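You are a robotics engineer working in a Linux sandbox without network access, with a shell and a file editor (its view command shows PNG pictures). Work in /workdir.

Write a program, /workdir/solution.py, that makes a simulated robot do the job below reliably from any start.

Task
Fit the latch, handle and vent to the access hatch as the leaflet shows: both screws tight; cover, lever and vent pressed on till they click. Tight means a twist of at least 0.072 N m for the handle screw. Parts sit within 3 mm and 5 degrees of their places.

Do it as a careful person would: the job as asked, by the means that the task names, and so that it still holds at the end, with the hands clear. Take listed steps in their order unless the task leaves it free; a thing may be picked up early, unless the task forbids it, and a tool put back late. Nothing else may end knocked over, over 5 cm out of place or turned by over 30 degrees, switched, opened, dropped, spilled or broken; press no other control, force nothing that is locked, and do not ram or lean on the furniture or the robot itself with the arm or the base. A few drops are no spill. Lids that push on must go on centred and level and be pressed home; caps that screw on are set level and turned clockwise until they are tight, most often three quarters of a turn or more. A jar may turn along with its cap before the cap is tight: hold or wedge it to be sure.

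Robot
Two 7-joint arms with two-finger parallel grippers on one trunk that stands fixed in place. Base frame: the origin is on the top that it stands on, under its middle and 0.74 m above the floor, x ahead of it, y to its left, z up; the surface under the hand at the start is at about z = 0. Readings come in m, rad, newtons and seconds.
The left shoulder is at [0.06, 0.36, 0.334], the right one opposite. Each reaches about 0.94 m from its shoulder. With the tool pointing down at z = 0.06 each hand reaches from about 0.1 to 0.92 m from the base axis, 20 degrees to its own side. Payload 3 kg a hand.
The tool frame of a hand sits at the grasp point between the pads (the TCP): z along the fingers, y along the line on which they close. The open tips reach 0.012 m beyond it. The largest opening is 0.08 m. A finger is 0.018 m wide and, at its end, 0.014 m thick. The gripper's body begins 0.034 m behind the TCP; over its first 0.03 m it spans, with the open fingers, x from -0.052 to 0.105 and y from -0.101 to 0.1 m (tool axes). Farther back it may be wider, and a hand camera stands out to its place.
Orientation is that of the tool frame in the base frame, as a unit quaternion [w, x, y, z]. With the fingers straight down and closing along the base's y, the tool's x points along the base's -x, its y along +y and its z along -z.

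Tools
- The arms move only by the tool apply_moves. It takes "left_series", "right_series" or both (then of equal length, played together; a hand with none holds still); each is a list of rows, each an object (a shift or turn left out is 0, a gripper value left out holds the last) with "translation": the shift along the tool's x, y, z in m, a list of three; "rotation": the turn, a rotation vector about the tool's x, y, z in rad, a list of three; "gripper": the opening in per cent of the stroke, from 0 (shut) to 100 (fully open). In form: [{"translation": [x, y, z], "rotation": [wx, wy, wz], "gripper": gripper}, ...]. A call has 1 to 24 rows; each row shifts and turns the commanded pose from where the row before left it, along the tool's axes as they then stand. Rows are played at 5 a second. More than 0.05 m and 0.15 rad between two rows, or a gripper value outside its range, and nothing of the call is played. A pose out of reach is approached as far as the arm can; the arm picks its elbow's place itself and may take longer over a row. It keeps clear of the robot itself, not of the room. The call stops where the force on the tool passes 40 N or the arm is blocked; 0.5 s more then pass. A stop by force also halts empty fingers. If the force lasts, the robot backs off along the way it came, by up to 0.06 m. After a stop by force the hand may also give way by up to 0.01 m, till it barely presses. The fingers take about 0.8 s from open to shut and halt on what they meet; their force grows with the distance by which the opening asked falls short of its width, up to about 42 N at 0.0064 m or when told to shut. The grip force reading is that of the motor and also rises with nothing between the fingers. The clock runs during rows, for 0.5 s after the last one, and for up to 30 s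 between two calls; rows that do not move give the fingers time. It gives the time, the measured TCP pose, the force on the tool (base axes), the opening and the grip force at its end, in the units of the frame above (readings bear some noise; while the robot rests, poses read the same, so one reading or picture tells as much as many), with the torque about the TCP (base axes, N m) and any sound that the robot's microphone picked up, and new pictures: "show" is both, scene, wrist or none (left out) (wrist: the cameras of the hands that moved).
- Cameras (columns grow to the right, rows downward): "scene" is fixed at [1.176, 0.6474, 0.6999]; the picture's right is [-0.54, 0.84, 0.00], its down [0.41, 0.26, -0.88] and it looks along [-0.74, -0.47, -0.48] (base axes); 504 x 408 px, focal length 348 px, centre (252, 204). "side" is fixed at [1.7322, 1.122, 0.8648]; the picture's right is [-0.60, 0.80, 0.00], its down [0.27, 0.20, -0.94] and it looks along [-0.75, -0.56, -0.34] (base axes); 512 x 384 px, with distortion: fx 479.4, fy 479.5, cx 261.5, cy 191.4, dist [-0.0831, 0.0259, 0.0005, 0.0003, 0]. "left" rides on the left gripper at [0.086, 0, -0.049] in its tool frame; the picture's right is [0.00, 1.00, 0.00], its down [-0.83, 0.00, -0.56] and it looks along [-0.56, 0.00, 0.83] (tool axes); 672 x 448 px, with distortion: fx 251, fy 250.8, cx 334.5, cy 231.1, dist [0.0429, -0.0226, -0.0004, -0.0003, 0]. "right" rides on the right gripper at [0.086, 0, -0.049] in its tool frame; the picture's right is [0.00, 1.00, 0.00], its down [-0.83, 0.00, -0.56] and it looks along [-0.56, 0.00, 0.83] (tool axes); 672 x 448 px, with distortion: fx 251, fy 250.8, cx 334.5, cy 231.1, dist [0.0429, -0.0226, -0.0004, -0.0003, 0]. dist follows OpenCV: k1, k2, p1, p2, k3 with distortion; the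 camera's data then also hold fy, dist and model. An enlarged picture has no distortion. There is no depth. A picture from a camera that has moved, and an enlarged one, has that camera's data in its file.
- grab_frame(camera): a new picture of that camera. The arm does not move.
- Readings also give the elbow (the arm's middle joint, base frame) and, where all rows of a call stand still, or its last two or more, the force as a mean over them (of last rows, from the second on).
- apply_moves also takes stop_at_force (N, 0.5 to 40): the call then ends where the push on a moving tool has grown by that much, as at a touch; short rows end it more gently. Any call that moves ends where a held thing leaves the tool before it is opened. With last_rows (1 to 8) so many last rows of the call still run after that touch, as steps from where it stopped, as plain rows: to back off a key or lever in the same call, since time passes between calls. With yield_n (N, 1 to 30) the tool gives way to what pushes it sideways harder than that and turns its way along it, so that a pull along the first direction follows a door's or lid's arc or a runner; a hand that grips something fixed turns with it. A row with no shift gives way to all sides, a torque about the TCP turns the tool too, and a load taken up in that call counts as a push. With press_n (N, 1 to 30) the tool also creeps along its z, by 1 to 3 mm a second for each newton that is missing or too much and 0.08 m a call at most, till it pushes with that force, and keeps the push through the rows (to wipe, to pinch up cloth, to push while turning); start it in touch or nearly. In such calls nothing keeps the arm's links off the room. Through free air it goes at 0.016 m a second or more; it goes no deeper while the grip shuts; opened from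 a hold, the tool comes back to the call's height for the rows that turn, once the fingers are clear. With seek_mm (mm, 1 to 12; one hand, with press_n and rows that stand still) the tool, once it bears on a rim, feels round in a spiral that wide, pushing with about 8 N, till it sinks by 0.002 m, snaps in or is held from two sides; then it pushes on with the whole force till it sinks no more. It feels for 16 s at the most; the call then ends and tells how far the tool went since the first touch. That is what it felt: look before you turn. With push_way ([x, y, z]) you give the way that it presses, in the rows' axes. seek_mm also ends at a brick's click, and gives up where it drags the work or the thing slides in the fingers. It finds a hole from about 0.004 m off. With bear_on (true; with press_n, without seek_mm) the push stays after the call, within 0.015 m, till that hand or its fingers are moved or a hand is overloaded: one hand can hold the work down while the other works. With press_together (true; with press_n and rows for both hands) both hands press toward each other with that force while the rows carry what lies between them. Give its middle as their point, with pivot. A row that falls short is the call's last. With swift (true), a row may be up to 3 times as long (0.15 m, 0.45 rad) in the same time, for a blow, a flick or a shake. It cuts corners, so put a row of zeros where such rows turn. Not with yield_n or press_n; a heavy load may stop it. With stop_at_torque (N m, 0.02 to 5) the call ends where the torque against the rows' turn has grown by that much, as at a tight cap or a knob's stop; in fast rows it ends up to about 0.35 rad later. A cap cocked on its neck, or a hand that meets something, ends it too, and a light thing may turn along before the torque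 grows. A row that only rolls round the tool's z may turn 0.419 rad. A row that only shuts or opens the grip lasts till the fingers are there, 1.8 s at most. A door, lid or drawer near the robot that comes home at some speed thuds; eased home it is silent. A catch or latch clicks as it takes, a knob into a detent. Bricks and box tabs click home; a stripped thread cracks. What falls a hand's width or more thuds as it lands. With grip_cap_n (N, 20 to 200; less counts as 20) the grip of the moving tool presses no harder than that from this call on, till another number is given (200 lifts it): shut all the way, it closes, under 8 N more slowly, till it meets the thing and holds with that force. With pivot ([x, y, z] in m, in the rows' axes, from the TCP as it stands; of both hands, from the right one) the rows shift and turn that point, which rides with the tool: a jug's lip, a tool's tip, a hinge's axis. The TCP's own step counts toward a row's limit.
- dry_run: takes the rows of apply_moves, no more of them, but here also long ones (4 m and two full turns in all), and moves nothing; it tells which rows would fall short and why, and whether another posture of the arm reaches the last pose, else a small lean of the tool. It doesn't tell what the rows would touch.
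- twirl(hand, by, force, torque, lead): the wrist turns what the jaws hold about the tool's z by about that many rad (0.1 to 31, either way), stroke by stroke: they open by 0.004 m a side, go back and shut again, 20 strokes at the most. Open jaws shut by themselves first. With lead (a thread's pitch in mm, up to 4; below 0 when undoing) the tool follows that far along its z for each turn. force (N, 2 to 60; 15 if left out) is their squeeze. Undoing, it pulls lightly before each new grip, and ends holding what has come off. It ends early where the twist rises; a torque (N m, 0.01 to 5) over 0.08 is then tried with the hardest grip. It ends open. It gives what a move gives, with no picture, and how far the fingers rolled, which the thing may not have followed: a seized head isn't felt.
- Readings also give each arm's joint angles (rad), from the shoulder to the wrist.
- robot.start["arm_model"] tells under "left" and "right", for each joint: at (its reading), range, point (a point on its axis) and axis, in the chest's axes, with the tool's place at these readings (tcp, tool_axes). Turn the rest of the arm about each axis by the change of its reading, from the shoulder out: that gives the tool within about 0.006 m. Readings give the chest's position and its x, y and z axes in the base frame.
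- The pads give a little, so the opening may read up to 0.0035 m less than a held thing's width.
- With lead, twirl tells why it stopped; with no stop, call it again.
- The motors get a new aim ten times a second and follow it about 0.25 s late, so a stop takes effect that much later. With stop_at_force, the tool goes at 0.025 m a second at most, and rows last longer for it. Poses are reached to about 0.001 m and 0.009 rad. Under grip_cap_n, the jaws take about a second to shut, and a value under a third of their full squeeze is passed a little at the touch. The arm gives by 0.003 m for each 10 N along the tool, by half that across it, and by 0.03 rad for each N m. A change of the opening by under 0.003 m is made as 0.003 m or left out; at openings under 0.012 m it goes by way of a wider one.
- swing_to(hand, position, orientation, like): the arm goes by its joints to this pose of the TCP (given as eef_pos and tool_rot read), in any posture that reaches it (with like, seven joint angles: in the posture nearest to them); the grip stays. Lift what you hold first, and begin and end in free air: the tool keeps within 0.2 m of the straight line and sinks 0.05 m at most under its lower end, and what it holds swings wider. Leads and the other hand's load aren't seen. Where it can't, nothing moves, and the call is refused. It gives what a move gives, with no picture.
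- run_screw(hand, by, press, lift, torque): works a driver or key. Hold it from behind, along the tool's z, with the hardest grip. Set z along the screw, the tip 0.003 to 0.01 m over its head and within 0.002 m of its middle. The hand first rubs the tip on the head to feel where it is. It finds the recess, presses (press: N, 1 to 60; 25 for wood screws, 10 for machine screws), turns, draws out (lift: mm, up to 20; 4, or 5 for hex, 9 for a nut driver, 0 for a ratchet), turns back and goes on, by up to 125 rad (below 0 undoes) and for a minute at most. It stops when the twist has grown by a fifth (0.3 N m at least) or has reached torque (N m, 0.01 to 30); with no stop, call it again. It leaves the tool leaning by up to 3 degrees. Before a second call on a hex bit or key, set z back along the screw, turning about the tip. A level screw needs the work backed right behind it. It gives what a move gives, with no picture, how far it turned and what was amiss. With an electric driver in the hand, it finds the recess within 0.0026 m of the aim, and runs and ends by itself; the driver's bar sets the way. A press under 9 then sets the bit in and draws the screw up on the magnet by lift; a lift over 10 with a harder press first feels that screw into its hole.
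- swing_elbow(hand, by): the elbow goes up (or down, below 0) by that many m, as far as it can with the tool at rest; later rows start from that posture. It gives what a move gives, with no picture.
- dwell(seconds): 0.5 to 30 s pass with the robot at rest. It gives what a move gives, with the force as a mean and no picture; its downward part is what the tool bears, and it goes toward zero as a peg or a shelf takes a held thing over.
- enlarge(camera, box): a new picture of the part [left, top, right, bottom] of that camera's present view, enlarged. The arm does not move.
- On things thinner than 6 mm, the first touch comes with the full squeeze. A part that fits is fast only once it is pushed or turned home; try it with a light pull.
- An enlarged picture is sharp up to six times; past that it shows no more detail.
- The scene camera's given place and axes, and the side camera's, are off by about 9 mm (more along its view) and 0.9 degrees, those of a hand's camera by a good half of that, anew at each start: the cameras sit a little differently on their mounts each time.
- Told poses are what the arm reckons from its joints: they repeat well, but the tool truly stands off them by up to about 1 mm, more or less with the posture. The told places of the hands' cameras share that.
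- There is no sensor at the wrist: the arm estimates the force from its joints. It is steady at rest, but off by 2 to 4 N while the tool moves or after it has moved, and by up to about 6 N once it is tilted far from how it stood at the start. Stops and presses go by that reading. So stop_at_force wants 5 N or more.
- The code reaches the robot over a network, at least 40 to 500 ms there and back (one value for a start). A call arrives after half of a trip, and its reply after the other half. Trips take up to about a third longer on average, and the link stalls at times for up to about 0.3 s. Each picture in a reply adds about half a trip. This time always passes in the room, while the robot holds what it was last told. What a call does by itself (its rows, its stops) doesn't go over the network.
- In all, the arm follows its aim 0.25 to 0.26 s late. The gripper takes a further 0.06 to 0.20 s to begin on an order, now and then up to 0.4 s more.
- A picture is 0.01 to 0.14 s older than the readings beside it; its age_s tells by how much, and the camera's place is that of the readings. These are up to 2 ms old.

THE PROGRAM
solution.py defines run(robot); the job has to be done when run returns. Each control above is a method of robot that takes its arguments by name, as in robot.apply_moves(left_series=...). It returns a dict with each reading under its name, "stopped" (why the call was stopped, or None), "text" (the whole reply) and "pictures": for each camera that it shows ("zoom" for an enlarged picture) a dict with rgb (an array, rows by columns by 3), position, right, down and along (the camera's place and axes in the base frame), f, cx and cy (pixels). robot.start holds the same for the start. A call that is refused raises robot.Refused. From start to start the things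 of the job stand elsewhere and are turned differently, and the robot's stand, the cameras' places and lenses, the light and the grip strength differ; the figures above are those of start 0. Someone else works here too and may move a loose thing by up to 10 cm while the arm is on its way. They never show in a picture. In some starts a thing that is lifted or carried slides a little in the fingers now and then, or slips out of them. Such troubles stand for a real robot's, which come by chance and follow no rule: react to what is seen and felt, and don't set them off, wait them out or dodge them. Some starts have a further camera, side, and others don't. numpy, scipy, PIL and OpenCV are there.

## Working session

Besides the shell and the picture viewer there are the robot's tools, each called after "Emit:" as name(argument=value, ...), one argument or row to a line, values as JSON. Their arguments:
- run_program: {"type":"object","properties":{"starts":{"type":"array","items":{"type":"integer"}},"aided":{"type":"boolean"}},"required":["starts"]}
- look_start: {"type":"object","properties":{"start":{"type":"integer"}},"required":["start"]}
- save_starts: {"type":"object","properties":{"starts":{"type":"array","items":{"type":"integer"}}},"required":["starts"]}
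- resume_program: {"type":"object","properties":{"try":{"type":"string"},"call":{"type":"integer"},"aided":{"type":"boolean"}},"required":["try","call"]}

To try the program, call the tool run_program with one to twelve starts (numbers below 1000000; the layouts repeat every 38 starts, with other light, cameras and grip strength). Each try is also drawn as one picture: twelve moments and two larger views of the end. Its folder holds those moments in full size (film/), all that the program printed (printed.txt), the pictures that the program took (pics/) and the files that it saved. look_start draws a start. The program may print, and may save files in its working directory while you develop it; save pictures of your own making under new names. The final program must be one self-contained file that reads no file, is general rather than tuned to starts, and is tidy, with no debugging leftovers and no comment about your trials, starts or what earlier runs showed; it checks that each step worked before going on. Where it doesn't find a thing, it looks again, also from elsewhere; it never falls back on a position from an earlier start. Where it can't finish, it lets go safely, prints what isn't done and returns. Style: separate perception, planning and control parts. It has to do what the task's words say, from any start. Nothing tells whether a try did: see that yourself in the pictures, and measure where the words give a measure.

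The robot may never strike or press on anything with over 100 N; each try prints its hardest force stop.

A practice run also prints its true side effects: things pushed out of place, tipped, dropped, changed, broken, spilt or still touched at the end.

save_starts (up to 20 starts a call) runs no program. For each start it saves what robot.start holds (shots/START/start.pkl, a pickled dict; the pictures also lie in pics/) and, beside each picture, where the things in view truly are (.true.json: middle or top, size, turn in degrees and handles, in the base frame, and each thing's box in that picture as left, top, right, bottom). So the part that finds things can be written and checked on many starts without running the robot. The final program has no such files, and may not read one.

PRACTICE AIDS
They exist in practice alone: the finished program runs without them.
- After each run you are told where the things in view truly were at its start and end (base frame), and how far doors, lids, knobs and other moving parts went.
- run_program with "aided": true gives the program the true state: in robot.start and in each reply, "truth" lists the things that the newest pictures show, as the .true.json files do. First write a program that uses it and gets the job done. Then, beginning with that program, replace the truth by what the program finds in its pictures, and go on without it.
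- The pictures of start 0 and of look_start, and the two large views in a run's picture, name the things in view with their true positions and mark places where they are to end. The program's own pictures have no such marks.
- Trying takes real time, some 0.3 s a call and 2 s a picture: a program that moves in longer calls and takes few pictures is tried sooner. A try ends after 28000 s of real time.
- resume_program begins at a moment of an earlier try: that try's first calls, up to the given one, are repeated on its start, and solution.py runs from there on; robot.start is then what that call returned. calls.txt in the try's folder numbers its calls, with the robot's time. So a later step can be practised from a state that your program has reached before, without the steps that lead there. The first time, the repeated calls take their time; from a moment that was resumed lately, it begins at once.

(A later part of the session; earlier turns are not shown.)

```bash
cd /workdir; cat src/f_moves.py src/d_kinematics.py
```

```text
# ======================================================================================
# Planning: getting a part from where it lies to its seat
# ======================================================================================

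# How far above its place a part may be let go where the fingertips would touch first.
RAISES = (0, 1 * MM, 2.5 * MM)


def nudges(kind):
    """The nudges that the part will follow, the smallest first."""
    most = {SCREW: 45, LEVER: 15}.get(kind, 0 if kind.is_round else 30)
    shifts = [0] if kind is SPINDLE else [0, -12 * MM, 12 * MM, -24 * MM, 24 * MM]
    pairs = itertools.product(np.arange(-most, most + 1, 15) * DEG, shifts)
    return sorted(pairs, key=lambda nudge: abs(nudge[0]) + 25 * abs(nudge[1]))


def sources(hand, part, without=()):
    """The accesses to a loose part that leave room for the hand, the plainest first."""
    for nudge in nudges(part.kind):
        for play in (8 * MM,) if any(nudge) else (8 * MM, 4 * MM):
            access = Access(hand, part.kind, part.pose, play, [part, *without], nudge=nudge)
            if access.usable.any():
                yield access


def release_pose(world, part):
    return world.hatch.pose @ moved(part.seat.home, part.seat.short)


def seated_like(world, part, pose):
    """The pose of the part at its seat that is most like the given one."""
    return min((world.hatch.pose @ part.seat.home @ copy for copy in part.kind.symmetries),
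               key=lambda home: difference(home, pose)[1])


def misfit(world, part, pose):
    """How far a part at that pose is beside its way into the seat, how far short of home, and by what angle."""
    home, way = seated_like(world, part, pose), world.hatch.pose[:3, :3] @ unit(part.seat.way)
    offset = apply(pose, part.kind.middle) - apply(home, part.kind.middle)
    angle = angle_between(pose[:3, 2], home[:3, 2]) if part.kind.is_round else difference(pose, home)[1]
    return np.linalg.norm(np.cross(offset, way)), -offset @ way, angle


def is_near_seat(world, part):
    aside, out, angle = misfit(world, part, part.pose)
    return aside < 6 * MM and -6 * MM < out < 0.04 and angle < 20 * DEG


def is_on_spindle(world, pose):
    return np.linalg.norm((place_of(pose) - place_of(world.hatch.pose @ SPINDLE_AXIS))[:2]) < 8 * MM and pose[2, 2] > 0.9


def has_shifted(kind, before, after, tolerance):
    return np.linalg.norm(apply(before, kind.corners) - apply(after, kind.corners), axis=1).max() > tolerance


def anchor_of(world, part):
    """The thing that shows best where the part's seat is."""
    kind = {SCREW: PLATE, COVER: PLATE, LEVER: COVER}.get(part.kind)
    return next((other for other in world.parts if other.kind is kind), world.hatch)


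def shows_enough(hand, kind, grasps):
    """With which grasps the hand's camera can tell where a part is. A screw must point past its own head."""
    if kind is not SCREW:
        return True
    cosines = unit(grasps.poses[:, :3] @ hand.told_mount[:, 3])[:, 2]
    return (cosines < math.cos(13 * DEG)) & (cosines > math.cos(65 * DEG)) & (grasps.widths < 15 * MM)


def holds_neck(poses):
    """Whether tools at these poses in the lever's frame hold it so near its axis that they can press it on."""
    return np.hypot(poses[..., 0, 3], poses[..., 1, 3]) < 9 * MM


def seat_accesses(hand, part, without=(), grasps=None, raised=0.0):
    """The accesses to a part's seat, with their costs. The lever can also wait there for a better grip."""
    grasps, world = grasps or grasps_of(part.kind), hand.world
    pose, way = moved(release_pose(world, part), EZ * raised), world.hatch.pose[:3, :3] @ part.seat.way
    options = [(0, 0, shows_enough(hand, part.kind, grasps))]
    if part.kind is LEVER:
        waiting = [(4, 0, ~holds_neck(grasps.poses))] + [(7, yaw, True) for yaw in (90, 180, 270)]
        is_waiting = part.pose is not None and is_on_spindle(world, part.pose)
        options = [(0, 0, holds_neck(grasps.poses))] + [(cost + 10 * is_waiting, *rest) for cost, *rest in waiting]
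    return [(cost, Access(hand, part.kind, pose @ turn(EZ, yaw * DEG), 5 * MM, [part, *without], way, grasps, wanted))
            for cost, yaw, wanted in options]


def plan_delivery(hand, part):
    """The reach by which the part that the hand holds gets to its seat."""
    for raised in RAISES:
        transfer = best_transfer(Choice(seat_accesses(hand, part, (), Grasps.in_use(hand), raised)))
        if transfer:
            return transfer[1]
    return None


def plan_leaving(hand, part, pose, way=-0.03 * EZ):
    """The cost and the reach by which the part that the hand holds gets to a pose."""
    for raised in RAISES:
        transfer = best_transfer(Access(hand, part.kind, moved(pose, EZ * raised), 5 * MM, [part], way, Grasps.in_use(hand)))
        if transfer:
            return transfer[0] + 400 * raised, transfer[1]
    return None


def stopovers(world, part):
    """Poses in which the part can wait on the hatch's top, clear of its holes and of what is on it."""
    kind, others = part.kind, Solids(world.solids([part, world.hatch]))
    own = Solids(kind.shape.solids)
    spots = ((-40, -42), (45, 50), (-62, -48), (65, 52)) if kind.radius < 0.05 else ((-25, -45), (30, 45), (0, 0))
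    for (x, y), up, step in itertools.product(spots, kind.ups, range(1 if kind in (VENT, CASSETTE) else 12)):
        yaw = 150 * DEG * step
        pose = world.hatch.pose @ kind.lying(up, x * MM, y * MM, yaw, HATCH_TOP + 0.5 * MM)
        corners = apply(inverse(world.hatch.pose) @ pose, kind.corners)[:, :2]
        if np.all(np.abs(corners) < (0.135, 0.105)) and others.gaps(own, [pose]).min() > 8 * MM:
            yield pose


def parking_places(world, part, keep_out):
    """Poses on the bench, with room around them and away from the solids that are to be kept clear."""
    kind = part.kind
    grid = apply(world.bench, [(x, y, 0) for x in np.arange(-0.08, 0.55, 0.015) for y in np.arange(-0.06, 0.25, 0.015)])
    low = Solids(world.solids([part]) + keep_out).distances(grid + 10 * MM * EZ).min(1) - kind.radius
    high = Solids(world.solids([part]) + keep_out).distances(grid + 70 * MM * EZ).min(1) - kind.radius
    room = np.min([low, 0.6 * high, 0.02 - 1.5 * (world.overhang(grid) + kind.radius)], 0)
    up = max(kind.ups, key=lambda up: up @ (part.pose[2, :3] if part.pose is not None else EZ))
    for rank in range(5):
        best = np.argmax(room)
        if room[best] > 3 * MM:
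            for step in range(1 if kind in (VENT, CASSETTE) else 8):
                yield rank, kind.lying(up, *grid[best, :2], yaw_of(world.bench) + 135 * DEG * step, 0.5 * MM)
        room[np.linalg.norm(grid - grid[best], axis=1) < 0.04] = -1


def rank_stopovers(hand, part, seat):
    """The stopovers with the cost of getting on from there.

    Those from which the part can go straight to its seat come first, then those that lie most like them.
    """
    onward = [Access(hand, part.kind, pose, 8 * MM, [part], wanted=seat.usable) for pose in stopovers(hand.world, part)]
    good = []
    for access in sorted(onward, key=lambda access: np.min(seat.grasps.costs + access.priors + seat.priors))[:16]:
        transfer = best_transfer(access, seat, patience=8)
        good += [(transfer[0], access.pose)] if transfer else []
    ups = [pose[2, :3] for _, pose in good] or [EZ]
    rest = [(20 + 10 * min(angle_between(access.pose[2, :3], up) for up in ups), access.pose) for access in onward]
    return sorted(good + rest, key=lambda place: round(place[0], 1))


def plan_putting(hand, part, places, source=None):
    """The reaches at the source (if the part is not held yet) and at the best of the places (cost, pose)."""
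    best, found = (np.inf,), 0
    for cost, pose in places:
        if cost + 1 > best[0] or found >= 4:
            break
        if source is None:
            transfer = plan_leaving(hand, part, pose)
        else:
            transfer = best_transfer(source, Access(hand, part.kind, pose, 5 * MM, [part], wanted=source.usable),
                                     patience=8)
        if transfer:
            best, found = min(best, (cost + transfer[0], *transfer[1:]), key=lambda option: option[0]), found + 1
    return best[1:]


def plan_fetch(hand, part, places, seat=None):
    """The reach by which to take a part so that it can go to its seat, or else to one of places()."""
    for source in itertools.islice(sources(hand, part), 6):
        direct = seat and best_transfer(source, seat)
        if direct:
            return direct[1]
        reaches = best_transfer(source) and plan_putting(hand, part, places(), source)
        if reaches:
            return reaches[0]
    return None


def some_reaches(accesses, count=40):
    """Reaches with the hand turned in many different ways."""
    found = []
    for access in itertools.islice(accesses, 8):
        costs = access.costs + access.grasps.costs[access.grasp]
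        while costs.min() < np.inf and len(found) < count:
            row = np.argmin(costs)
            found += filter(None, [access.reach(row)])
            costs[np.einsum("nij,ij->n", access.tools[:, :3, :3], access.tools[row, :3, :3]) > 2.97] = np.inf
    return found


def swept_by(reach, kind):
    """The solids of hand and part along a reach."""
    hand = hand_shape(reach.opening)
    return ([solid for pose in (reach.tool, *reach.out) for solid in hand.placed(pose)]
            + [solid for pose in (reach.tool, *reach.over) for solid in kind.shape.placed(pose @ reach.held)])


def blockers_of(solids, things):
    """The things that are in the way of the solids."""
    return [thing for thing in things
            if Solids(solids).gaps(Solids(thing.kind.shape.solids), [thing.pose]).min() < 2.5 * MM]


# ======================================================================================
# Planning: moving the hatch
# ======================================================================================

def hatch_solids(world):
    """The hatch with all that is in or on it, in its own frame."""
    riders = [solid for part in world.riders() for solid in part.kind.shape.placed(inverse(world.hatch.pose) @ part.pose)]
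    return HATCH.shape.solids + riders


def leaves_seats_free(world, hatches):
    """For which of the hatch's poses the hand has room at all the seats that are still empty."""
    room, free = Solids(SURROUNDINGS.placed(world.bench) + world.solids([world.hatch, *world.parts])), True
    for part in (part for part in world.parts if not part.fitted and part.kind in (LATCH, COVER, VENT)):
        if part.kind is LATCH:
            tools = [frame((-0.062, 0.17, 0.035), downward(yaw)) for yaw in (90 * DEG, -90 * DEG)]
        else:
            tools = [frame((*part.seat.home[:2, 3], 0.065), downward(yaw * DEG)) for yaw in (0, 90, 180, 270)]
        gaps = [room.gaps(hand_solids(30 if part.kind is LATCH else 70), hatches @ tool, 0.02, 0.0).min(1) for tool in tools]
        free &= np.sum(np.array(gaps) > 8 * MM, 0) >= (2 if part.kind is COVER else 1)
    return free


def hatch_path(start, goal):
    distance, angle = difference(start, goal)
    count = max(2, math.ceil(distance / 0.02 + angle / (10 * DEG)))
    return np.array([blend(start, goal, share) for share in np.linspace(0, 1, count + 1)])


def plan_drag(hand, path, without=()):
    """How the hand can drag the hatch furthest along the path: its poses, the wall's width and the posture."""
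    world, best = hand.world, None
    for (point, yaw, width), flip in itertools.product(HATCH_WALLS, (0, math.pi)):
        space = Space(world, hand.arm, width + 8 * MM, None, [world.hatch, *world.riders(), *without])
        grasp = frame(point, downward(yaw + flip))
        tools = path @ grasp
        lift = EZ * 45 * MM
        riders = hatch_solids(world)[len(HATCH.shape.solids):]
        if riders and Solids(riders).gaps(space.hand, [grasp]).min() < 3 * MM:
            continue
        free = np.minimum(space.hand_gaps(tools), space.hand_gaps([moved(tool, lift) for tool in tools])) > 5 * MM
        count = len(tools) if free.all() else int(np.argmin(free))
        while count > 1:
            posture, cost = space.best_posture(hand.joints, moved(tools[0], lift), *tools[:count],
                                               moved(tools[count - 1], lift))
            if posture is not None:
                best = min(best or (np.inf,), (cost - 10 * count, tools[:count], width, posture), key=lambda o: o[0])
                break
            count -= 1 + count // 5
    return best and best[1:]


def plan_hatch_move(hand, wishes=()):
    """A path for the hatch to where its seats are free and it keeps out of one of the wishes (lists of solids).

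    Also gives the loose parts that have to go first, and the solids that they have to stay away from.
    """
    world, start = hand.world, hand.world.hatch.pose
    own, movable = Solids(hatch_solids(world)), [world.hatch, *world.parts]
    fixed = Solids(SURROUNDINGS.placed(world.bench)[1:] + world.solids(movable))
    steps = np.arange(-9, 10) * 15 * MM
    moves = np.array(list(itertools.product(steps, steps, np.arange(-11, 12) * 15 * DEG)))
    goals = np.array([flat(*(start[:3, 3] + (x, y, 0)), yaw_of(start) + yaw) for x, y, yaw in moves])
    costs = np.hypot(moves[:, 0], moves[:, 1]) + 0.1 * np.abs(moves[:, 2])
    corners = apply(inverse(world.bench), np.einsum("nij,cj->nci", goals[:, :3, :3], HATCH.corners[:8]) + goals[:, None, :3, 3])
    keep = np.nonzero(np.all(corners[..., :2] < world.BENCH_TOP[1], (1, 2)) & (costs > 0))[0]
    keep = keep[fixed.gaps(Solids(HATCH.shape.solids[:1]), goals[keep], 0.01).min(1) > 4 * MM]
    keep = keep[leaves_seats_free(world, goals[keep])]
    if wishes:
        keep = keep[np.any([Solids(wish).gaps(own, goals[keep], 0.01, 0.0).min(1) > 8 * MM for wish in wishes], 0)]
    loose, options = [part for part in world.loose() if part not in world.riders()], []
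    for index in keep[np.argsort(costs[keep])][:300]:
        path = hatch_path(start, goals[index])
        gaps = fixed.gaps(own, path, 0.01).min(1)
        if gaps.min() > min(gaps[0] - 1 * MM, 3 * MM):
            in_the_way = []
            for part in loose:
                gaps = Solids(part.kind.shape.placed(part.pose)).gaps(own, path, 0.01).min(1)
                in_the_way += [part] * bool(gaps.min() < min(gaps[0] - 1 * MM, 6 * MM))
            options.append((costs[index] + 0.07 * len(in_the_way), path, in_the_way))
    for _, path, in_the_way in sorted(options, key=lambda option: option[0])[:40]:
        done = 1
        while done < len(path) and (drag := plan_drag(hand, path[done - 1:], in_the_way)):
            done += len(drag[0]) - 1
        if done == len(path):
            yield path, in_the_way, [solid for pose in path for solid in HATCH.shape.placed(pose)[:1]]


# ======================================================================================
# Planning: the arms
# ======================================================================================

def angle_about(axis, a, b):
    """The turn about an axis that takes the vectors a to the vectors b."""
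    return np.arctan2(np.cross(a, b) @ axis, np.sum(a * b, -1) - (a @ axis) * (b @ axis))


def angles_about_two(first, second, a, b):
    """Both ways to take a to b by a turn about the second axis and then one about the first.

    The axes are at right angles. Each way comes with the mask of the rows for which it exists.
    """
    along_first, along_second = b @ first, a @ second
    rest = np.sum(a * a, -1) - along_first ** 2 - along_second ** 2
    across = np.sqrt(np.maximum(rest, 0))[:, None] * np.cross(first, second)
    middle = along_first[:, None] * first + along_second[:, None] * second
    return [(angle_about(first, c, b), angle_about(second, a, c), rest > 0)
            for c in (middle + across, middle - across)]


class Arm:
    """Kinematics of one arm, with its links as rows of spheres."""

    def __init__(self, start, side):
        model = start["arm_model"][side]
        chest = frame(start["chest position"], np.array(start["chest axes"]).T)
        self.side = side
        self.low, self.high = np.array(model["range"]).T
        self.axes = unit(np.array(model["axis"]) @ chest[:3, :3].T)
        self.points = apply(chest, model["point"])
        self.tool = chest @ frame(model["tcp"], Rotation.from_matrix(np.array(model["tool_axes"]).T).as_matrix())
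        straight = self.links(-np.array([model["at"]]))[0]
        self.axes = np.array([straight[i + 1, :3, :3] @ self.axes[i] for i in range(7)])
        self.points = np.array([apply(straight[i + 1], self.points[i]) for i in range(7)])
        self.tool = straight[7] @ self.tool
        self.shoulder, self.elbow, self.wrist = shoulder, elbow, wrist = self.points[[1, 3, 5]]
        upper, fore, across = self.axes[2], self.axes[4], self.axes[3]
        flange = apply(self.tool, (0, 0, -0.21))
        spheres = ([(0, shoulder - EZ * d, 0.085) for d in (0.1, 0.2, 0.28)]
                   + [(1, shoulder + self.axes[1] * d, 0.07) for d in (-0.06, 0.06)]
                   + [(2, shoulder + upper * np.sign(upper @ (elbow - shoulder)) * d, 0.068) for d in (0.1, 0.17, 0.24)]
                   + [(3, elbow + across * d, 0.062) for d in (-0.055, 0.055)]
                   + [(5, wrist - fore * np.sign(fore @ (wrist - elbow)) * d, 0.066) for d in (0.3, 0.23, 0.16)]
                   + [(5, wrist - fore * np.sign(fore @ (wrist - elbow)) * d + self.axes[5] * side, 0.056)
                      for d in (0.09, 0) for side in (-0.07, 0, 0.07)]
                   + [(6, flange + self.tool[:3, 2] * d, 0.052) for d in (-0.035, 0.01)])
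        self.sphere_links = np.array([link for link, _, _ in spheres])
        self.sphere_points = np.array([[*point, 1] for _, point, _ in spheres])
        self.radii = np.array([radius for _, _, radius in spheres])

    def links(self, joints):
        """For each posture, the motions of the foot and the seven links from the zero posture."""
        poses = np.tile(np.eye(4), (len(joints), 8, 1, 1))
        for i in range(7):
            step = np.tile(np.eye(4), (len(joints), 1, 1))
            step[:, :3, :3] = rotations(self.axes[i], joints[:, i])
            step[:, :3, 3] = self.points[i] - step[:, :3, :3] @ self.points[i]
            poses[:, i + 1] = poses[:, i] @ step
        return poses

    def forward(self, joints):
        return self.links(np.array([joints]))[0, 7] @ self.tool

    def postures(self, pose, last=None):
        """The elbow-bent postures within the joint ranges that put the tool at the pose."""
        if last is None:
            last = np.arange(self.low[6] + 0.03, self.high[6], 0.06)
        motion = pose @ inverse(self.tool)
        seen = apply(inverse(motion), self.shoulder) - self.points[6]
        seen = rotations(self.axes[6], last) @ seen + self.points[6] - self.wrist
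        upper, fore = self.shoulder - self.elbow, self.wrist - self.elbow
        cosine = (upper @ upper + fore @ fore - np.sum(seen ** 2, -1)) / (
            2 * np.linalg.norm(upper) * np.linalg.norm(fore))
        reached = np.abs(cosine) < 1
        last, seen = last[reached], seen[reached]
        bend = wrap(angle_about(self.axes[3], fore, upper) - np.arccos(cosine[reached]))
        found = [np.zeros((0, 7))]
        wanted = rotations(self.axes[3], -bend) @ upper - fore
        for fifth, sixth, exists in angles_about_two(self.axes[4], self.axes[5], seen, wanted):
            below = (rotations(self.axes[3], bend) @ rotations(self.axes[4], fifth)
                     @ rotations(self.axes[5], sixth) @ rotations(self.axes[6], last))
            above = motion[:3, :3] @ below.transpose(0, 2, 1)
            along = np.tile(self.axes[2], (len(last), 1))
            for first, second, _ in angles_about_two(self.axes[0], self.axes[1], along, above @ self.axes[2]):
                rest = rotations(self.axes[1], -second) @ rotations(self.axes[0], -first) @ above
                third = angle_about(self.axes[2], self.axes[1], rest @ self.axes[1])
                found.append(np.column_stack([first, second, third, bend, fifth, sixth, last])[exists])
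        found = np.vstack(found)
        return found[np.all((found > self.low) & (found < self.high), 1)]

    def spheres(self, links):
        """The centres of the spheres that wrap the arm, for each posture."""
        return np.einsum("nkij,kj->nki", links[:, self.sphere_links, :3], self.sphere_points)

    def slack(self, joints):
        """How far the postures are from the ends of the joint ranges."""
        return np.minimum(joints - self.low, self.high - joints).min(-1)

    def strain(self, joints):
        """A cost for postures near the ends of the ranges, stretched out or twisted round."""
        near_end = np.maximum(0.45 - self.slack(joints), 0) / 0.45
        stretched = np.maximum(1.0 - joints[:, 3], 0)
        twisted_round = np.maximum(np.abs(joints[:, [2, 4]]) - 1.4, 0).sum(1) + 3 * np.maximum(0.1 - joints[:, 5], 0)
        return 1.2 * near_end ** 2 + 2 * stretched + twisted_round + 0.1 * np.abs(joints[:, [2, 4]]).sum(1)
```

```bash
cd /workdir; cat src/i_handling.py dev/t25.py dev/t40.py
```

```text
# ======================================================================================
# Control: taking, putting down and making room
# ======================================================================================

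class Handling:
    """Moves things about with one hand."""

    FIRM, GENTLE = 200, 25

    def __init__(self, hand, sight):
        self.hand, self.sight, self.world = hand, sight, hand.world
        self.held = None

    def take(self, thing, reach):
        hand, kind, planned = self.hand, thing.kind, thing.pose
        if not hand.open_wide(reach.out[-1]):
            hand.set_opening(reach.opening)
        hand.go(*reach.out[::-1], reach.tool, *reach.over, without=[thing])
        if not self.sight.glance(thing, GLANCE_SPREAD):
            raise Trouble(f"the {thing.name} is not where it was")
        correction = thing.pose @ inverse(planned)
        way_in = [correction @ pose for pose in (*reach.out[::-1], reach.tool)]
        hand.set_opening(reach.opening)
        if hand.feel_along(*way_in[1:]) > 2 * MM:
            hand.glide(*way_in[-2::-1])
            raise Trouble(f"the fingers met something on their way to the {thing.name}")
        hand.grip(self.GENTLE if kind in (COVER, VENT) else self.FIRM)
        if hand.opening < 0.6 * grasps_of(kind).widths[reach.grasp] - 3 * MM and not reach.is_nudged or hand.opening < 1 * MM:
            hand.set_opening(reach.opening)
            hand.glide(*way_in[-2::-1])
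            raise Trouble(f"the fingers missed the {thing.name}")
        unturned = inverse(hand.pose) @ thing.pose
        unturned[1, 3] -= apply(unturned, place_of(inverse(reach.held)))[1]
        thing.taken_from, thing.pose = thing.pose, None
        self.held, hand.load = thing, (kind, reach.held)
        hand.glide(*(correction @ pose for pose in reach.over), step=8 * MM)
        self.sight.measure_load(thing, [blend(reach.held, unturned, share) for share in (0.5, 1)] if reach.is_nudged else ())

    def let_go(self, opening, way_out):
        """Opens the fingers and leaves by a way that is given as seen from the tool."""
        hand, thing, tool = self.hand, self.held, self.hand.aim
        thing.pose = hand.pose @ hand.load[1]
        self.held = hand.load = None
        hand.set_opening(opening)
        hand.glide(*(tool @ pose for pose in way_out), step=8 * MM)

    def put_down(self, places, anyhow=False):
        """Leaves the held part at the best of the places; anyhow, wherever it first touches there."""
        hand, part = self.hand, self.held
        for _ in range(3):
            reaches = plan_putting(hand, part, places)
            if not reaches:
                break
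            reach, held = reaches[0], hand.load[1]
            hand.go(*reach.over[::-1], reach.tool, *reach.out, without=[part])
            if not anyhow:
                self.sight.measure_load(part)
                if has_shifted(part.kind, held, hand.load[1], 2.5 * MM):
                    continue
            hand.glide(reach.over[0])
            if hand.feel_along(reach.tool) < 4 * MM or anyhow:
                return self.let_go(reach.opening, [inverse(reach.tool) @ pose for pose in reach.out])
            hand.glide(*reach.over)
            places = [place for place in places if np.linalg.norm(place[1][:2, 3] - (reach.tool @ held)[:2, 3]) > 0.03]
        raise Trouble(f"there is no place to put the {part.name} down")

    def empty_hand(self):
        """Gets rid of the held part, even if it is not known just how it sits in the fingers."""
        hand, part = self.hand, self.held
        with contextlib.suppress(Trouble):
            return self.put_down([(0, pose) for pose in stopovers(self.world, part)]
                                 + [(1 + rank, pose) for rank, pose in parking_places(self.world, part, [])], True)
        if not self.note_drop():
            hand.feel_along(frame((*hand.aim[:2, 3], 0), hand.aim[:3, :3]))
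            self.let_go(min(hand.opening + 6 * MM, hand.FULL_OPENING), [inverse(hand.aim) @ moved(hand.aim, EZ * 0.06)])

    def note_drop(self):
        """Tells whether the held thing has left the fingers, and if so, notes where to look for it."""
        hand, thing = self.hand, self.held
        if thing is None or hand.load is not None:
            return False
        self.held, thing.last_place = None, place_of(hand.pose)
        likely = [thing.taken_from] + ([self.world.hatch.pose @ thing.seat.home] if thing.seat else [])
        thing.pose = next((pose for pose in likely if np.linalg.norm((place_of(pose) - thing.last_place)[:2]) < 0.03), None)
        return True

    def park(self, part, keep_out):
        """Moves a loose part out of the way, if it can be reached, and tells whether it could."""
        self.sight.locate(part)
        places = list(parking_places(self.world, part, keep_out))
        reach = plan_fetch(self.hand, part, lambda: places)
        if reach:
            self.take(part, reach)
            self.put_down(places)
        return bool(reach)

    def drag_hatch(self, goal):
        """Slides the hatch over the bench by one of its walls, in as many strokes as that takes."""
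        hand, world, lift = self.hand, self.world, EZ * 45 * MM
        for _ in range(6):
            distance, angle = difference(world.hatch.pose, goal)
            if distance < 6 * MM and angle < 3 * DEG:
                return
            planned = world.hatch.pose
            drag = plan_drag(hand, hatch_path(planned, goal))
            if not drag:
                break
            tools, width, posture = drag
            hand.set_opening(width + 8 * MM)
            hand.go(moved(tools[0], lift), posture=posture)
            around = level_points(planned @ VENT_AXIS, (-0.04, 0.07), (-0.08, 0.04), HATCH_TOP)
            self.sight.refit_hatch([hand.zoom(around)], place_of(tools[0]))
            grasp = inverse(planned) @ tools[0]
            if hand.feel_along(world.hatch.pose @ grasp) < 2 * MM:
                hand.grip(self.FIRM)
                hand.glide(*tools[1:], step=5 * MM)
                world.move_hatch(flat(*(hand.pose @ inverse(grasp))[:2, 3], 0, yaw_of(hand.pose @ inverse(grasp))))
                hand.set_opening(width + 8 * MM)
            hand.glide(moved(hand.pose, lift), step=8 * MM)
            self.sight.locate_hatch()
        raise Trouble("the hatch could not be slid to where it is needed")

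    def move_hatch(self, wishes=()):
        for path, in_the_way, keep_out in itertools.islice(plan_hatch_move(self.hand, wishes), 4):
            if all(self.park(part, keep_out) for part in in_the_way):
                return self.drag_hatch(path[-1])
        raise Trouble("there is no room to move the hatch")

    def make_way(self, part, at_seat):
        """Moves what keeps the hand from a part, or from its seat."""
        hand, world = self.hand, self.world
        others = [other for other in world.loose() if other is not part]
        if at_seat:
            accesses, movable = [seat_accesses(hand, part, others)[0][1]], others
        elif part in world.riders():
            accesses, movable = sources(hand, part, others), others
        else:
            accesses, movable = sources(hand, part, [world.hatch, *world.riders(), *others]), [world.hatch, *others]
        rooms = [swept_by(reach, part.kind) for reach in some_reaches(accesses)]
        options = [(room, blockers_of(room, movable)) for room in rooms]
        for room, blockers in sorted(options, key=lambda option: len(option[1]) + 2 * (world.hatch in option[1]))[:4]:
            if blockers == [world.hatch]:
                return self.move_hatch([room for room, blockers in options if blockers == [world.hatch]])
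            if blockers and all(self.park(other, room) for other in blockers if other is not world.hatch):
                return
        raise Trouble(f"the hand can't get at the {part.name}" + "'s seat" * at_seat)

    def fetch(self, part):
        """Gets the part into the hand in a way that lets it go to its seat, and gives the reach there."""
        hand, world = self.hand, self.world
        for _ in range(9):
            if self.held is None:
                if not leaves_seats_free(world, world.hatch.pose[None]).all():
                    self.move_hatch()
                self.sight.locate(part)
            seat = Choice(seat_accesses(hand, part))
            stops = functools.cache(functools.partial(rank_stopovers, hand, part, seat))
            if self.held is None:
                is_open = bool(best_transfer(seat))
                reach = is_open and plan_fetch(hand, part, stops, seat)
                if not reach:
                    self.make_way(part, at_seat=not is_open)
                    continue
                self.take(part, reach)
            delivery = plan_delivery(hand, part)
            if delivery:
                return delivery
            self.put_down(stops())
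        raise Trouble(f"the {part.name} could not be got into the right grip")
from data import *
# kinematic rehearsal of the whole job
def bx(w,p): return (apply(inverse(w.bench),p)*1000).round()[:2].astype(int).tolist()
lean=lambda r:'%.0f'%(np.arccos(min(1,-r.tool[2,2]))/DEG)
class Sim:
    def __init__(s,n): s.w,s.L,s.T=full_world(n); s.log=[]; s.w.is_surveyed=True
    def fix(s):
        for p in s.w.parts[4:6]: p.pose=resting_like(s.w,SCREW,p.pose)[0]
    def take(s,part,r):
        s.L.load=(part.kind,r.held); s.L.opening=part.kind and grasps_of(part.kind).widths[r.grasp]-.001; part.pose=None
    def leave(s,part,r): part.pose=r.tool@r.held; s.L.load=None; s.L.opening=.08
    def park(s,part,keep_out,depth):
        places=list(parking_places(s.w,part,keep_out)); r=plan_fetch(s.L,part,lambda:places)
        if not r: s.log.append(f'[no park {part.name} {len(places)}]'); return False
        s.take(part,r); r=plan_putting(s.L,part,places)[0]; s.leave(part,r); s.log.append(f'park {part.name} {bx(s.w,part.middle)}'); return True
    def move_hatch(s,wishes):
        for path,way,keep in itertools.islice(plan_hatch_move(s.L,wishes),6):
            if all(s.park(p,keep,1) for p in way):
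                d=inverse(s.w.bench)@path[-1]; d0=inverse(s.w.bench)@path[0]; s.log.append(f'HATCH {((d-d0)[:2,3]*1000).round()} {wrap(yaw_of(d)-yaw_of(d0))/DEG:.0f}'); s.w.move_hatch(path[-1]); return True
        s.log.append('[no hatch move]'); return False
    def make_way(s,part,seat):
        w=s.w; s.log.append('way:'+part.name); loose=[p for p in w.loose() if p is not part]
        if not best_transfer(seat): accesses,things=[seat_accesses(s.L,part,loose)[0][1]],loose
        else: accesses,things=sources(s.L,part,[w.hatch,*w.riders(),*loose]),[w.hatch,*loose]
        sw=[swept_by(r,part.kind) for r in some_reaches(accesses)]; bl=[blockers_of(x,things) for x in sw]
        for x,b in sorted(zip(sw,bl),key=lambda o:len(o[1])+2*(w.hatch in o[1]))[:3]:
            if w.hatch in b and len(b)==1: return s.move_hatch([x for x,b in zip(sw,bl) if b==[w.hatch]])
            if b and all(s.park(p,x,1) for p in b if p is not w.hatch): return True
        s.log.append(f'[no way {len(sw)}]'); return False
    def run(s):
        w,L=s.w,s.L
        for part in w.parts:
            for attempt in range(7):
                if not leaves_seats_free(w,w.hatch.pose[None]).all() and not s.move_hatch([]): return False
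                seat=Choice(seat_accesses(L,part)); places=functools.cache(lambda:rank_stopovers(L,part,seat)); r=best_transfer(seat) and plan_fetch(L,part,places,seat)
                if not r:
                    if not s.make_way(part,seat): s.log.append('FAIL '+part.name); return False
                    continue
                s.take(part,r); r2=plan_delivery(L,part); r2=r2 and (0,r2)
                if r2 and (difference(r2[1].tool@r2[1].held,seated_like(w,part,r2[1].tool@r2[1].held))[1]>.7 or part.kind is LEVER and not holds_neck(inverse(r2[1].held))):
                    s.leave(part,r2[1]); s.log.append(f'<{lean(r)}/{lean(r2[1])}>'); continue
                if r2:
                    s.leave(part,r2[1]); part.pose=w.hatch.pose@part.seat.home; part.fitted=True
                    if part.kind in(SCREW,LEVER) or int(lean(r))>20: s.log.append(f'{part.name[:3]}:{lean(r)}/{lean(r2[1])}')
                    if part.kind is SCREW: part.pose=release_pose(w,part)
                    if part.name=='second screw':
                        for p in w.parts[4:6]: p.pose=w.hatch.pose@p.seat.home
                        d=w.driver; tr=best_transfer(Access(L,DRIVER,d.pose,20*MM,[d],-0.08*EZ,wanted=grasps_of(DRIVER).poses[:,2,2]<-0.999))
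                        if not tr: s.log.append('FAIL driver')
                    if part.kind in Job.PRESSED:
                        hh,op=Job.PRESSED[part.kind]; top=part.pose@shift(z=hh+.012); sp=L.space(op,[part]); T=[frame(place_of(top),downward(yaw_of(top)+y)) for y in np.arange(12)*30*DEG]
                        o=cheapest(sp,L.joints,[(0,[moved(t,EZ*.05),t]) for t,g in zip(T,sp.hand_gaps(T)) if g>.5*MM],3)
                        if len(o)<3: s.log.append(f'PRESS {part.name} {len(o)}')
                    break
                r2=plan_putting(L,part,places())
                if not r2: s.log.append('FAIL stop '+part.name); return False
                s.leave(part,r2[0]); s.log.append(f'({part.name[:3]}:{lean(r)}/{lean(r2[0])})')
            else: s.log.append('FAIL loop '+part.name); return False
for n in [int(a) for a in sys.argv[1:]]:
    t0=time.time(); S=Sim(n); S.fix(); S.run(); print(n,*S.log,'%.0fs'%(time.time()-t0),flush=True)
from data import *
# why does an access fail?
def why(A,L,limit=400):
    c=collections.Counter(); ex={}
    rows=np.argsort(A.costs)[:limit]
    for row in rows:
        if A.costs[row]==np.inf: break
        tool=A.tools[row]; e=Space(L.world,L.arm,A.openings[row],None,A.without)
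        J=L.arm.postures(tool)
        if not len(J): c['noik']+=1; continue
        J2=J[L.arm.slack(J)>0.1]
        if not len(J2): c['slack']+=1; continue
        g=e.arm_gaps(J2)
        if g.max()<0: c['armgap']+=1; ex['armgap']=max(ex.get('armgap',-9),g.max()); continue
        r=A.reach(row)
        if r: c['ok']+=1; continue
        held=inverse(A.kind.symmetries[A.copy[row]]@A.grasps.poses[A.grasp[row]])
        out=A.way_out(e,tool); over=out and A.way_over(Space(L.world,L.arm,A.grasps.widths[A.grasp[row]],(A.kind,held),A.without),tool)
        if not out: c['noout']+=1
        elif not over: c['noover']+=1
        else:
            k='chain'+''.join('1' if len(e.postures(*ps)[0]) else '0' for ps in([out[-1]],[over[-1]],[*out[::-1],tool],[tool,*over])); c[k]+=1
    return dict(c),ex
if __name__=='__main__':
  for n in (21,6,8):
    w,L,T=full_world(n); w.is_surveyed=True
    print(n,L.side,'bench',show(w.bench))
    if n==21:
        sp=T['spindle']
        for A in itertools.islice(sources(L,sp),2): print(' src',why(A,L))
        print(' seat',why(seat_accesses(L,sp)[0][1],L,150))
    else:
        d=w.driver; A=Access(L,DRIVER,d.pose,20*MM,[d],-0.08*EZ,wanted=grasps_of(DRIVER).poses[:,2,2]<-0.999); print(len(A.costs),A.costs,why(A,L))
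```

```bash
cd /workdir; cat src/b_parts.py | sed -n 1,186p
```

```text
class Kind:
    """A sort of part: its shape, its symmetries, where it can be pinched and how it can lie.

    A pinch is a point, the line along which the fingers close, the width there, and how far
    the tips have to reach past the point for a safe hold (below zero they may stay short of it).
    A round part is the same after any turn about its z axis.
    """

    def __init__(self, name, shape, pinches=(), turns=1, is_round=False, ups=(EZ,), others=()):
        self.name, self.shape, self.is_round = name, shape.finish(), is_round
        self.pinches = [(np.array(point) * MM, unit(axis), width * MM, past * MM) for point, axis, width, past in pinches]
        self.turns, turns = turns, 24 if is_round else turns
        self.symmetries = [other @ turn(EZ, 2 * math.pi * i / turns) for other in (np.eye(4), *others)
                           for i in range(turns)]
        self.corners = shape.corners()
        self.middle = (self.corners.min(0) + self.corners.max(0)) / 2
        self.radius = np.linalg.norm(self.corners - self.middle, axis=1).max()
        self.ups = [unit(up) for up in ups]

    def lying(self, up, x, y, yaw, level=0.0):
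        """The pose in which the part rests on a level top with that side up and its middle over x, y."""
        rotation = rotations(EZ, yaw) @ axes_from(up, EY if abs(up[1]) < 0.9 else EZ).T
        middle = rotation @ self.middle
        return frame((x - middle[0], y - middle[1], level - (self.corners @ up).min()), rotation)


HATCH_TOP = 55 * MM
SPINDLE_AXIS = shift(-62 * MM, 38 * MM)
VENT_AXIS = shift(62 * MM, -22 * MM)
SCREW_PITCH = 19.5 * MM
SCREW_TOP = 4 * MM * EZ
# The walls around the vent's hole by which the hatch can be dragged: where, along which yaw, how thick.
HATCH_WALLS = (((0.1037, -0.022, 0.05), 90 * DEG, 42.5 * MM), ((0.062, -0.0733, 0.05), 0.0, 61.5 * MM))


def hatch_shape():
    shape = Shape(3).box((-125, 125), (-95, 95), (15, 55))
    shape.square((-62, 38, 55), (53.4, 53.4)).ring((-62, 38, 52.5), 25.2).ring((62, -22, 55), 45)
    shape.ring((-81.5, 38, 52.5), 5.6).ring((-42.5, 38, 52.5), 5.6).square((-62, 95, 33), (21.6, 20), EY)
    for xs in ((-109, -43), (43, 109)):
        shape.box(xs, (-104, -95), (15, 57), drawn=False)
    return shape.box((-123, 123), (-93, 93), (0, 15), drawn=False)


def latch_shape():
    shape = Shape(1.5).box((-10, 10), (-19, 57.3), (0, 18.4)).box((-28, 28), (57.3, 60.3), (0, 18.4), 0.3)
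    shape.box((-7, 7), (58.3, 71), (2.7, 15.7), 2.3)
    return shape.square((0, 0, 18.4), (9.6, 9.6)).square((0, 0, 0), (9.6, 9.6), -EZ)


def plate_shape():
    shape = Shape(1.5).box((-26, 26), (-26, 26), (0, 9.8))
    for z, up in ((9.8, 1), (0, -1)):
        shape.ring((0, 0, z), 13.2, up).ring((-19.5, 0, z), 6, up).ring((19.5, 0, z), 6, up)
    return shape


def vent_shape():
    shape = Shape(2).cylinder(58, (12, 20.7)).cylinder(43, (0, 12))
    for index, diameter in enumerate((46, 40, 34, 28, 22, 16, 10, 5)):
        shape.ring((0, 0, 20.7), diameter, dark=(-1) ** index)
    return shape


def cover_shape():
    return Shape(1.5).box((-29.5, 29.5), (-29.5, 29.5), (0, 14.8), 0.4).ring((0, 0, 14.8), 15)


def cassette_shape():
    return Shape(1.2).cylinder(24, (0, 9.5)).ring((0, 0, 9.5), 15).ring((0, 0, 0), 15, -1)


def screw_shape():
    shape = Shape(0.8).cylinder(9, (0, 1.5), rims=(-1,)).cylinder(9, (0.5, 3.9), radius=1.3, rims=(1,))
    shape.ring((0, 0, 4), 7.1, dark=0).ring((0, 0, 4), 5.8, dark=0)
    return shape.cylinder(4.8, (-22.1, 0), radius=0.9, rims=(-1,))


def lever_shape():
    shape = Shape(2).cylinder(20, (1.2, 42.8)).cylinder(16, (0, 44.8), drawn=False)
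    shape.ring((0, 0, 44.8), 16, dark=0).ring((0, 0, 0), 18, -1, 0).square((0, 0, 0), (8.8, 8.8), -EZ)
    shape.box((0, 111.6), (-8.9, 8.9), (30.2, 43.3), 3.2)
    for side in (1, -1):
        shape.square((59.6, 0, 36.75 + 6.55 * side), (99.2, 13), side * EZ, 0, 0.3)
        shape.square((59.6, 8.9 * side, 36.75), (99.2, 8.3), side * EY, 0, 0.3)
    return shape


def driver_shape():
    """Its origin is the tip of the bit."""
    shape = Shape(3).box((-20.9, 20.9), (-20.9, 20.9), (112.5, 220.7), 6.2).cylinder(28.6, (94.5, 113), rims=(-1,))
    for side in (1, -1):
        shape.square((20.9 * side, 0, 158.5), (25.8, 64), side * EX)
    shape.cylinder(6.7, (0, 87), rims=()).cylinder(18, (86, 95), drawn=False)
    return shape.box((-3, 3), (-21, 31), (99, 110), drawn=False)


HATCH = Kind("hatch", hatch_shape())
LATCH = Kind("latch", latch_shape(), [((0, 43, 9.2), EX, 20, -4.5), ((0, 25, 9.2), EZ, 18.4, -4.5),
                                      ((0, 26, 9.2), EX, 20, -4.5)],
             ups=(EZ, -EZ, (0.972, -0.236, 0), (-0.972, -0.236, 0)))
SPINDLE = Kind("spindle", Shape(1.5).box((-3.9, 3.9), (-3.9, 3.9), (-36, 36), 0.8),
               [((0, 0, 27), EY, 8, 2), ((0, 0, 0), EY, 8, 1)], turns=4, ups=(EX,), others=[turn(EX, math.pi)])
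CASSETTE = Kind("cassette", cassette_shape(), [((0, 0, 4.75), EY, 24, -0.5), ((0, 0, 4.75), EZ, 9.5, 0)],
                is_round=True, ups=(EZ, EX), others=[shift(z=9.5 * MM) @ turn(EX, math.pi)])
PLATE = Kind("plate", plate_shape(), [((0, 0, 4.9), EY, 52, -1.5), ((0, 0, 4.9), EX, 52, -1.5)], turns=2,
             ups=(EZ, -EZ, EX, EY))
SCREW = Kind("screw", screw_shape(), [((0, 0, 1.7), EY, 9, 2.5), ((0, 0, -9.1), (-0.116, 0, 0.993), 26.6, 2)],
             is_round=True, ups=((0.993, 0, 0.116), EX))
COVER = Kind("cover", cover_shape(), [((0, 0, 7.4), EY, 59, -3.5)], turns=4, ups=(EZ, -EZ, EX))
LEVER = Kind("lever", lever_shape(), [((0, 0, 10), EX, 20, 2), ((0, 0, 18), EY, 20, 2)]
             + [((x, 0, 36.75), *across) for x in (38, 23, 56, 76) for across in ((EY, 18, -1.5), (EZ, 13.1, -3))],
             ups=(EY, -EY, -EZ))
VENT = Kind("vent", vent_shape(), [((0, 0, 16.3), EY, 58, -0.5)], is_round=True, ups=(EZ, -EZ))
DRIVER = Kind("driver", driver_shape(), [((0, 0, 192), EY, 41.8, 9)])

# Where each part goes, in the leaflet's order: its place in the hatch's frame, how far short of
# that place the fingers let go of it, and the straight way by which it gets that far.
Seat = collections.namedtuple("Seat", "name kind home short way")
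SEATS = [Seat(name, kind, home, np.array(short) * MM, np.array(way) * MM) for name, kind, home, short, way in (
    ("latch", LATCH, shift(-62 * MM, 37.7 * MM, 23.5 * MM), (0, 27, 0), (0, -58, 0)),
    ("spindle", SPINDLE, SPINDLE_AXIS @ shift(z=54 * MM), (0, 0, 0), (0, 0, -42)),
    ("cassette", CASSETTE, SPINDLE_AXIS @ shift(z=42 * MM), (0, 0, 9.3), (0, 0, -43)),
    ("rose plate", PLATE, SPINDLE_AXIS @ shift(z=52.5 * MM), (0, 0, 0), (0, 0, -42)),
    ("first screw", SCREW, SPINDLE_AXIS @ shift(-SCREW_PITCH, 0, 62.3 * MM), (0, 0, 14), (0, 0, -12)),
    ("second screw", SCREW, SPINDLE_AXIS @ shift(SCREW_PITCH, 0, 62.3 * MM), (0, 0, 14), (0, 0, -12)),
    ("rose cover", COVER, SPINDLE_AXIS @ shift(z=55 * MM), (0, 0, 1), (0, 0, -39)),
    ("lever", LEVER, SPINDLE_AXIS @ flat(0, 0, 70 * MM, -90 * DEG), (0, 0, 5), (0, 0, -20)),
    ("vent", VENT, VENT_AXIS @ shift(z=43 * MM), (0, 0, 2), (0, 0, -15)))]


def holders_shape():
    """The blocks that hold driver, spindle and lever. The origin is on the bench under the driver."""
    shape = Shape(2.5).box((-52.7, 52.7), (-35, 35), (0, 70)).ring((0, 0, 70), 11)
    shape.box((-45, 71), (101.3, 141.3), (0, 20)).ring((-32, 121.3, 20), 12.5)
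    shape.ring((10, 121.3, 20), 6.5).ring((52, 121.3, 20), 6.5)
    shape.box((-25, 94), (188.2, 217.8), (0, 12), 2.5).box((82.3, 94), (188.2, 217.8), (9, 42), 2.5)
    return shape.box((-14.4, -6.6), (199, 206.8), (12, 28), 0.5).finish()


def leaflet_shape():
    """The leaflet on its stand, seen from the same origin as the holders."""
    shape = Shape().box((18, 452), (-330, -100), (58, 74), drawn=False)
    for xs in ((24, 62), (406, 444)):
        shape.box(xs, (-330, -115), (0, 60), drawn=False)
    return shape.box((21, 449), (-373, -43), (195, 211), drawn=False, rotation=rotations(EX, -54 * DEG))


def surroundings_shape():
    """The bench, and with room to spare what stands beside the work."""
    shape = Shape().box((-900, 1500), (-900, 900), (-100, 0), drawn=False)
    shape.box((10, 462), (-560, -285), (0, 350), drawn=False)
    return shape.box((575, 1100), (-900, -80), (0, 900), drawn=False).box((600, 1100), (-80, 270), (0, 60), drawn=False)


def landmarks_shape():
    """What shows the bench from afar: the holders, the driver in its holder and the leaflet."""
    shape, page = holders_shape(), Shape(12).box((26, 446), (-353, -47), (196, 200), rotation=rotations(EX, -54 * DEG))
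    shape.edges = np.vstack([shape.edges, DRIVER.shape.edges, page.edges])
    shape.solids += DRIVER.shape.solids + page.solids
    return shape


PLATE_IN_RECESS = plate_shape().square((0, 0, 2.5), (53.2, 53.2), dark=0).finish()
HOLDERS = holders_shape()
LANDMARKS = landmarks_shape()
LEAFLET = leaflet_shape()
SURROUNDINGS = surroundings_shape()
DRIVER_IN_HOLDER = shift(z=6 * MM)
SPINDLE_IN_HOLDER = shift(-32 * MM, 121.3 * MM, 40 * MM)


def hand_shape(opening):
    """The gripper in the tool frame. The first four solids are the pads."""
    shape, half = Shape(), opening / MM / 2
    for x, zs, ys in ((6, (-6, 12), (0, 14)), (9, (-6, 9), (0, 14)),
                      (10, (-14, -6), (3, 20)), (10.5, (-34, -14), (8, 26))):
        for side in (-1, 1):
            shape.box((-x, x), sorted(side * (half + y) for y in ys), zs, drawn=False)
    for xs, y, zs in (((-22, 22), 103, (-64, -34)), ((-32, 32), 104, (-104, -56)), ((-53, -28), 18, (-84, -43)),
                      ((28, 72), 8, (-104, -68)), ((-46, 46), 100, (-152, -104))):
        shape.box(xs, (-y, y), zs, drawn=False)
    shape.box((73, 98), (-18, 18), (-80, -52), drawn=False, rotation=rotations(EY, -34 * DEG))
    return shape.cylinder(96, (-200, -152), drawn=False)
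```

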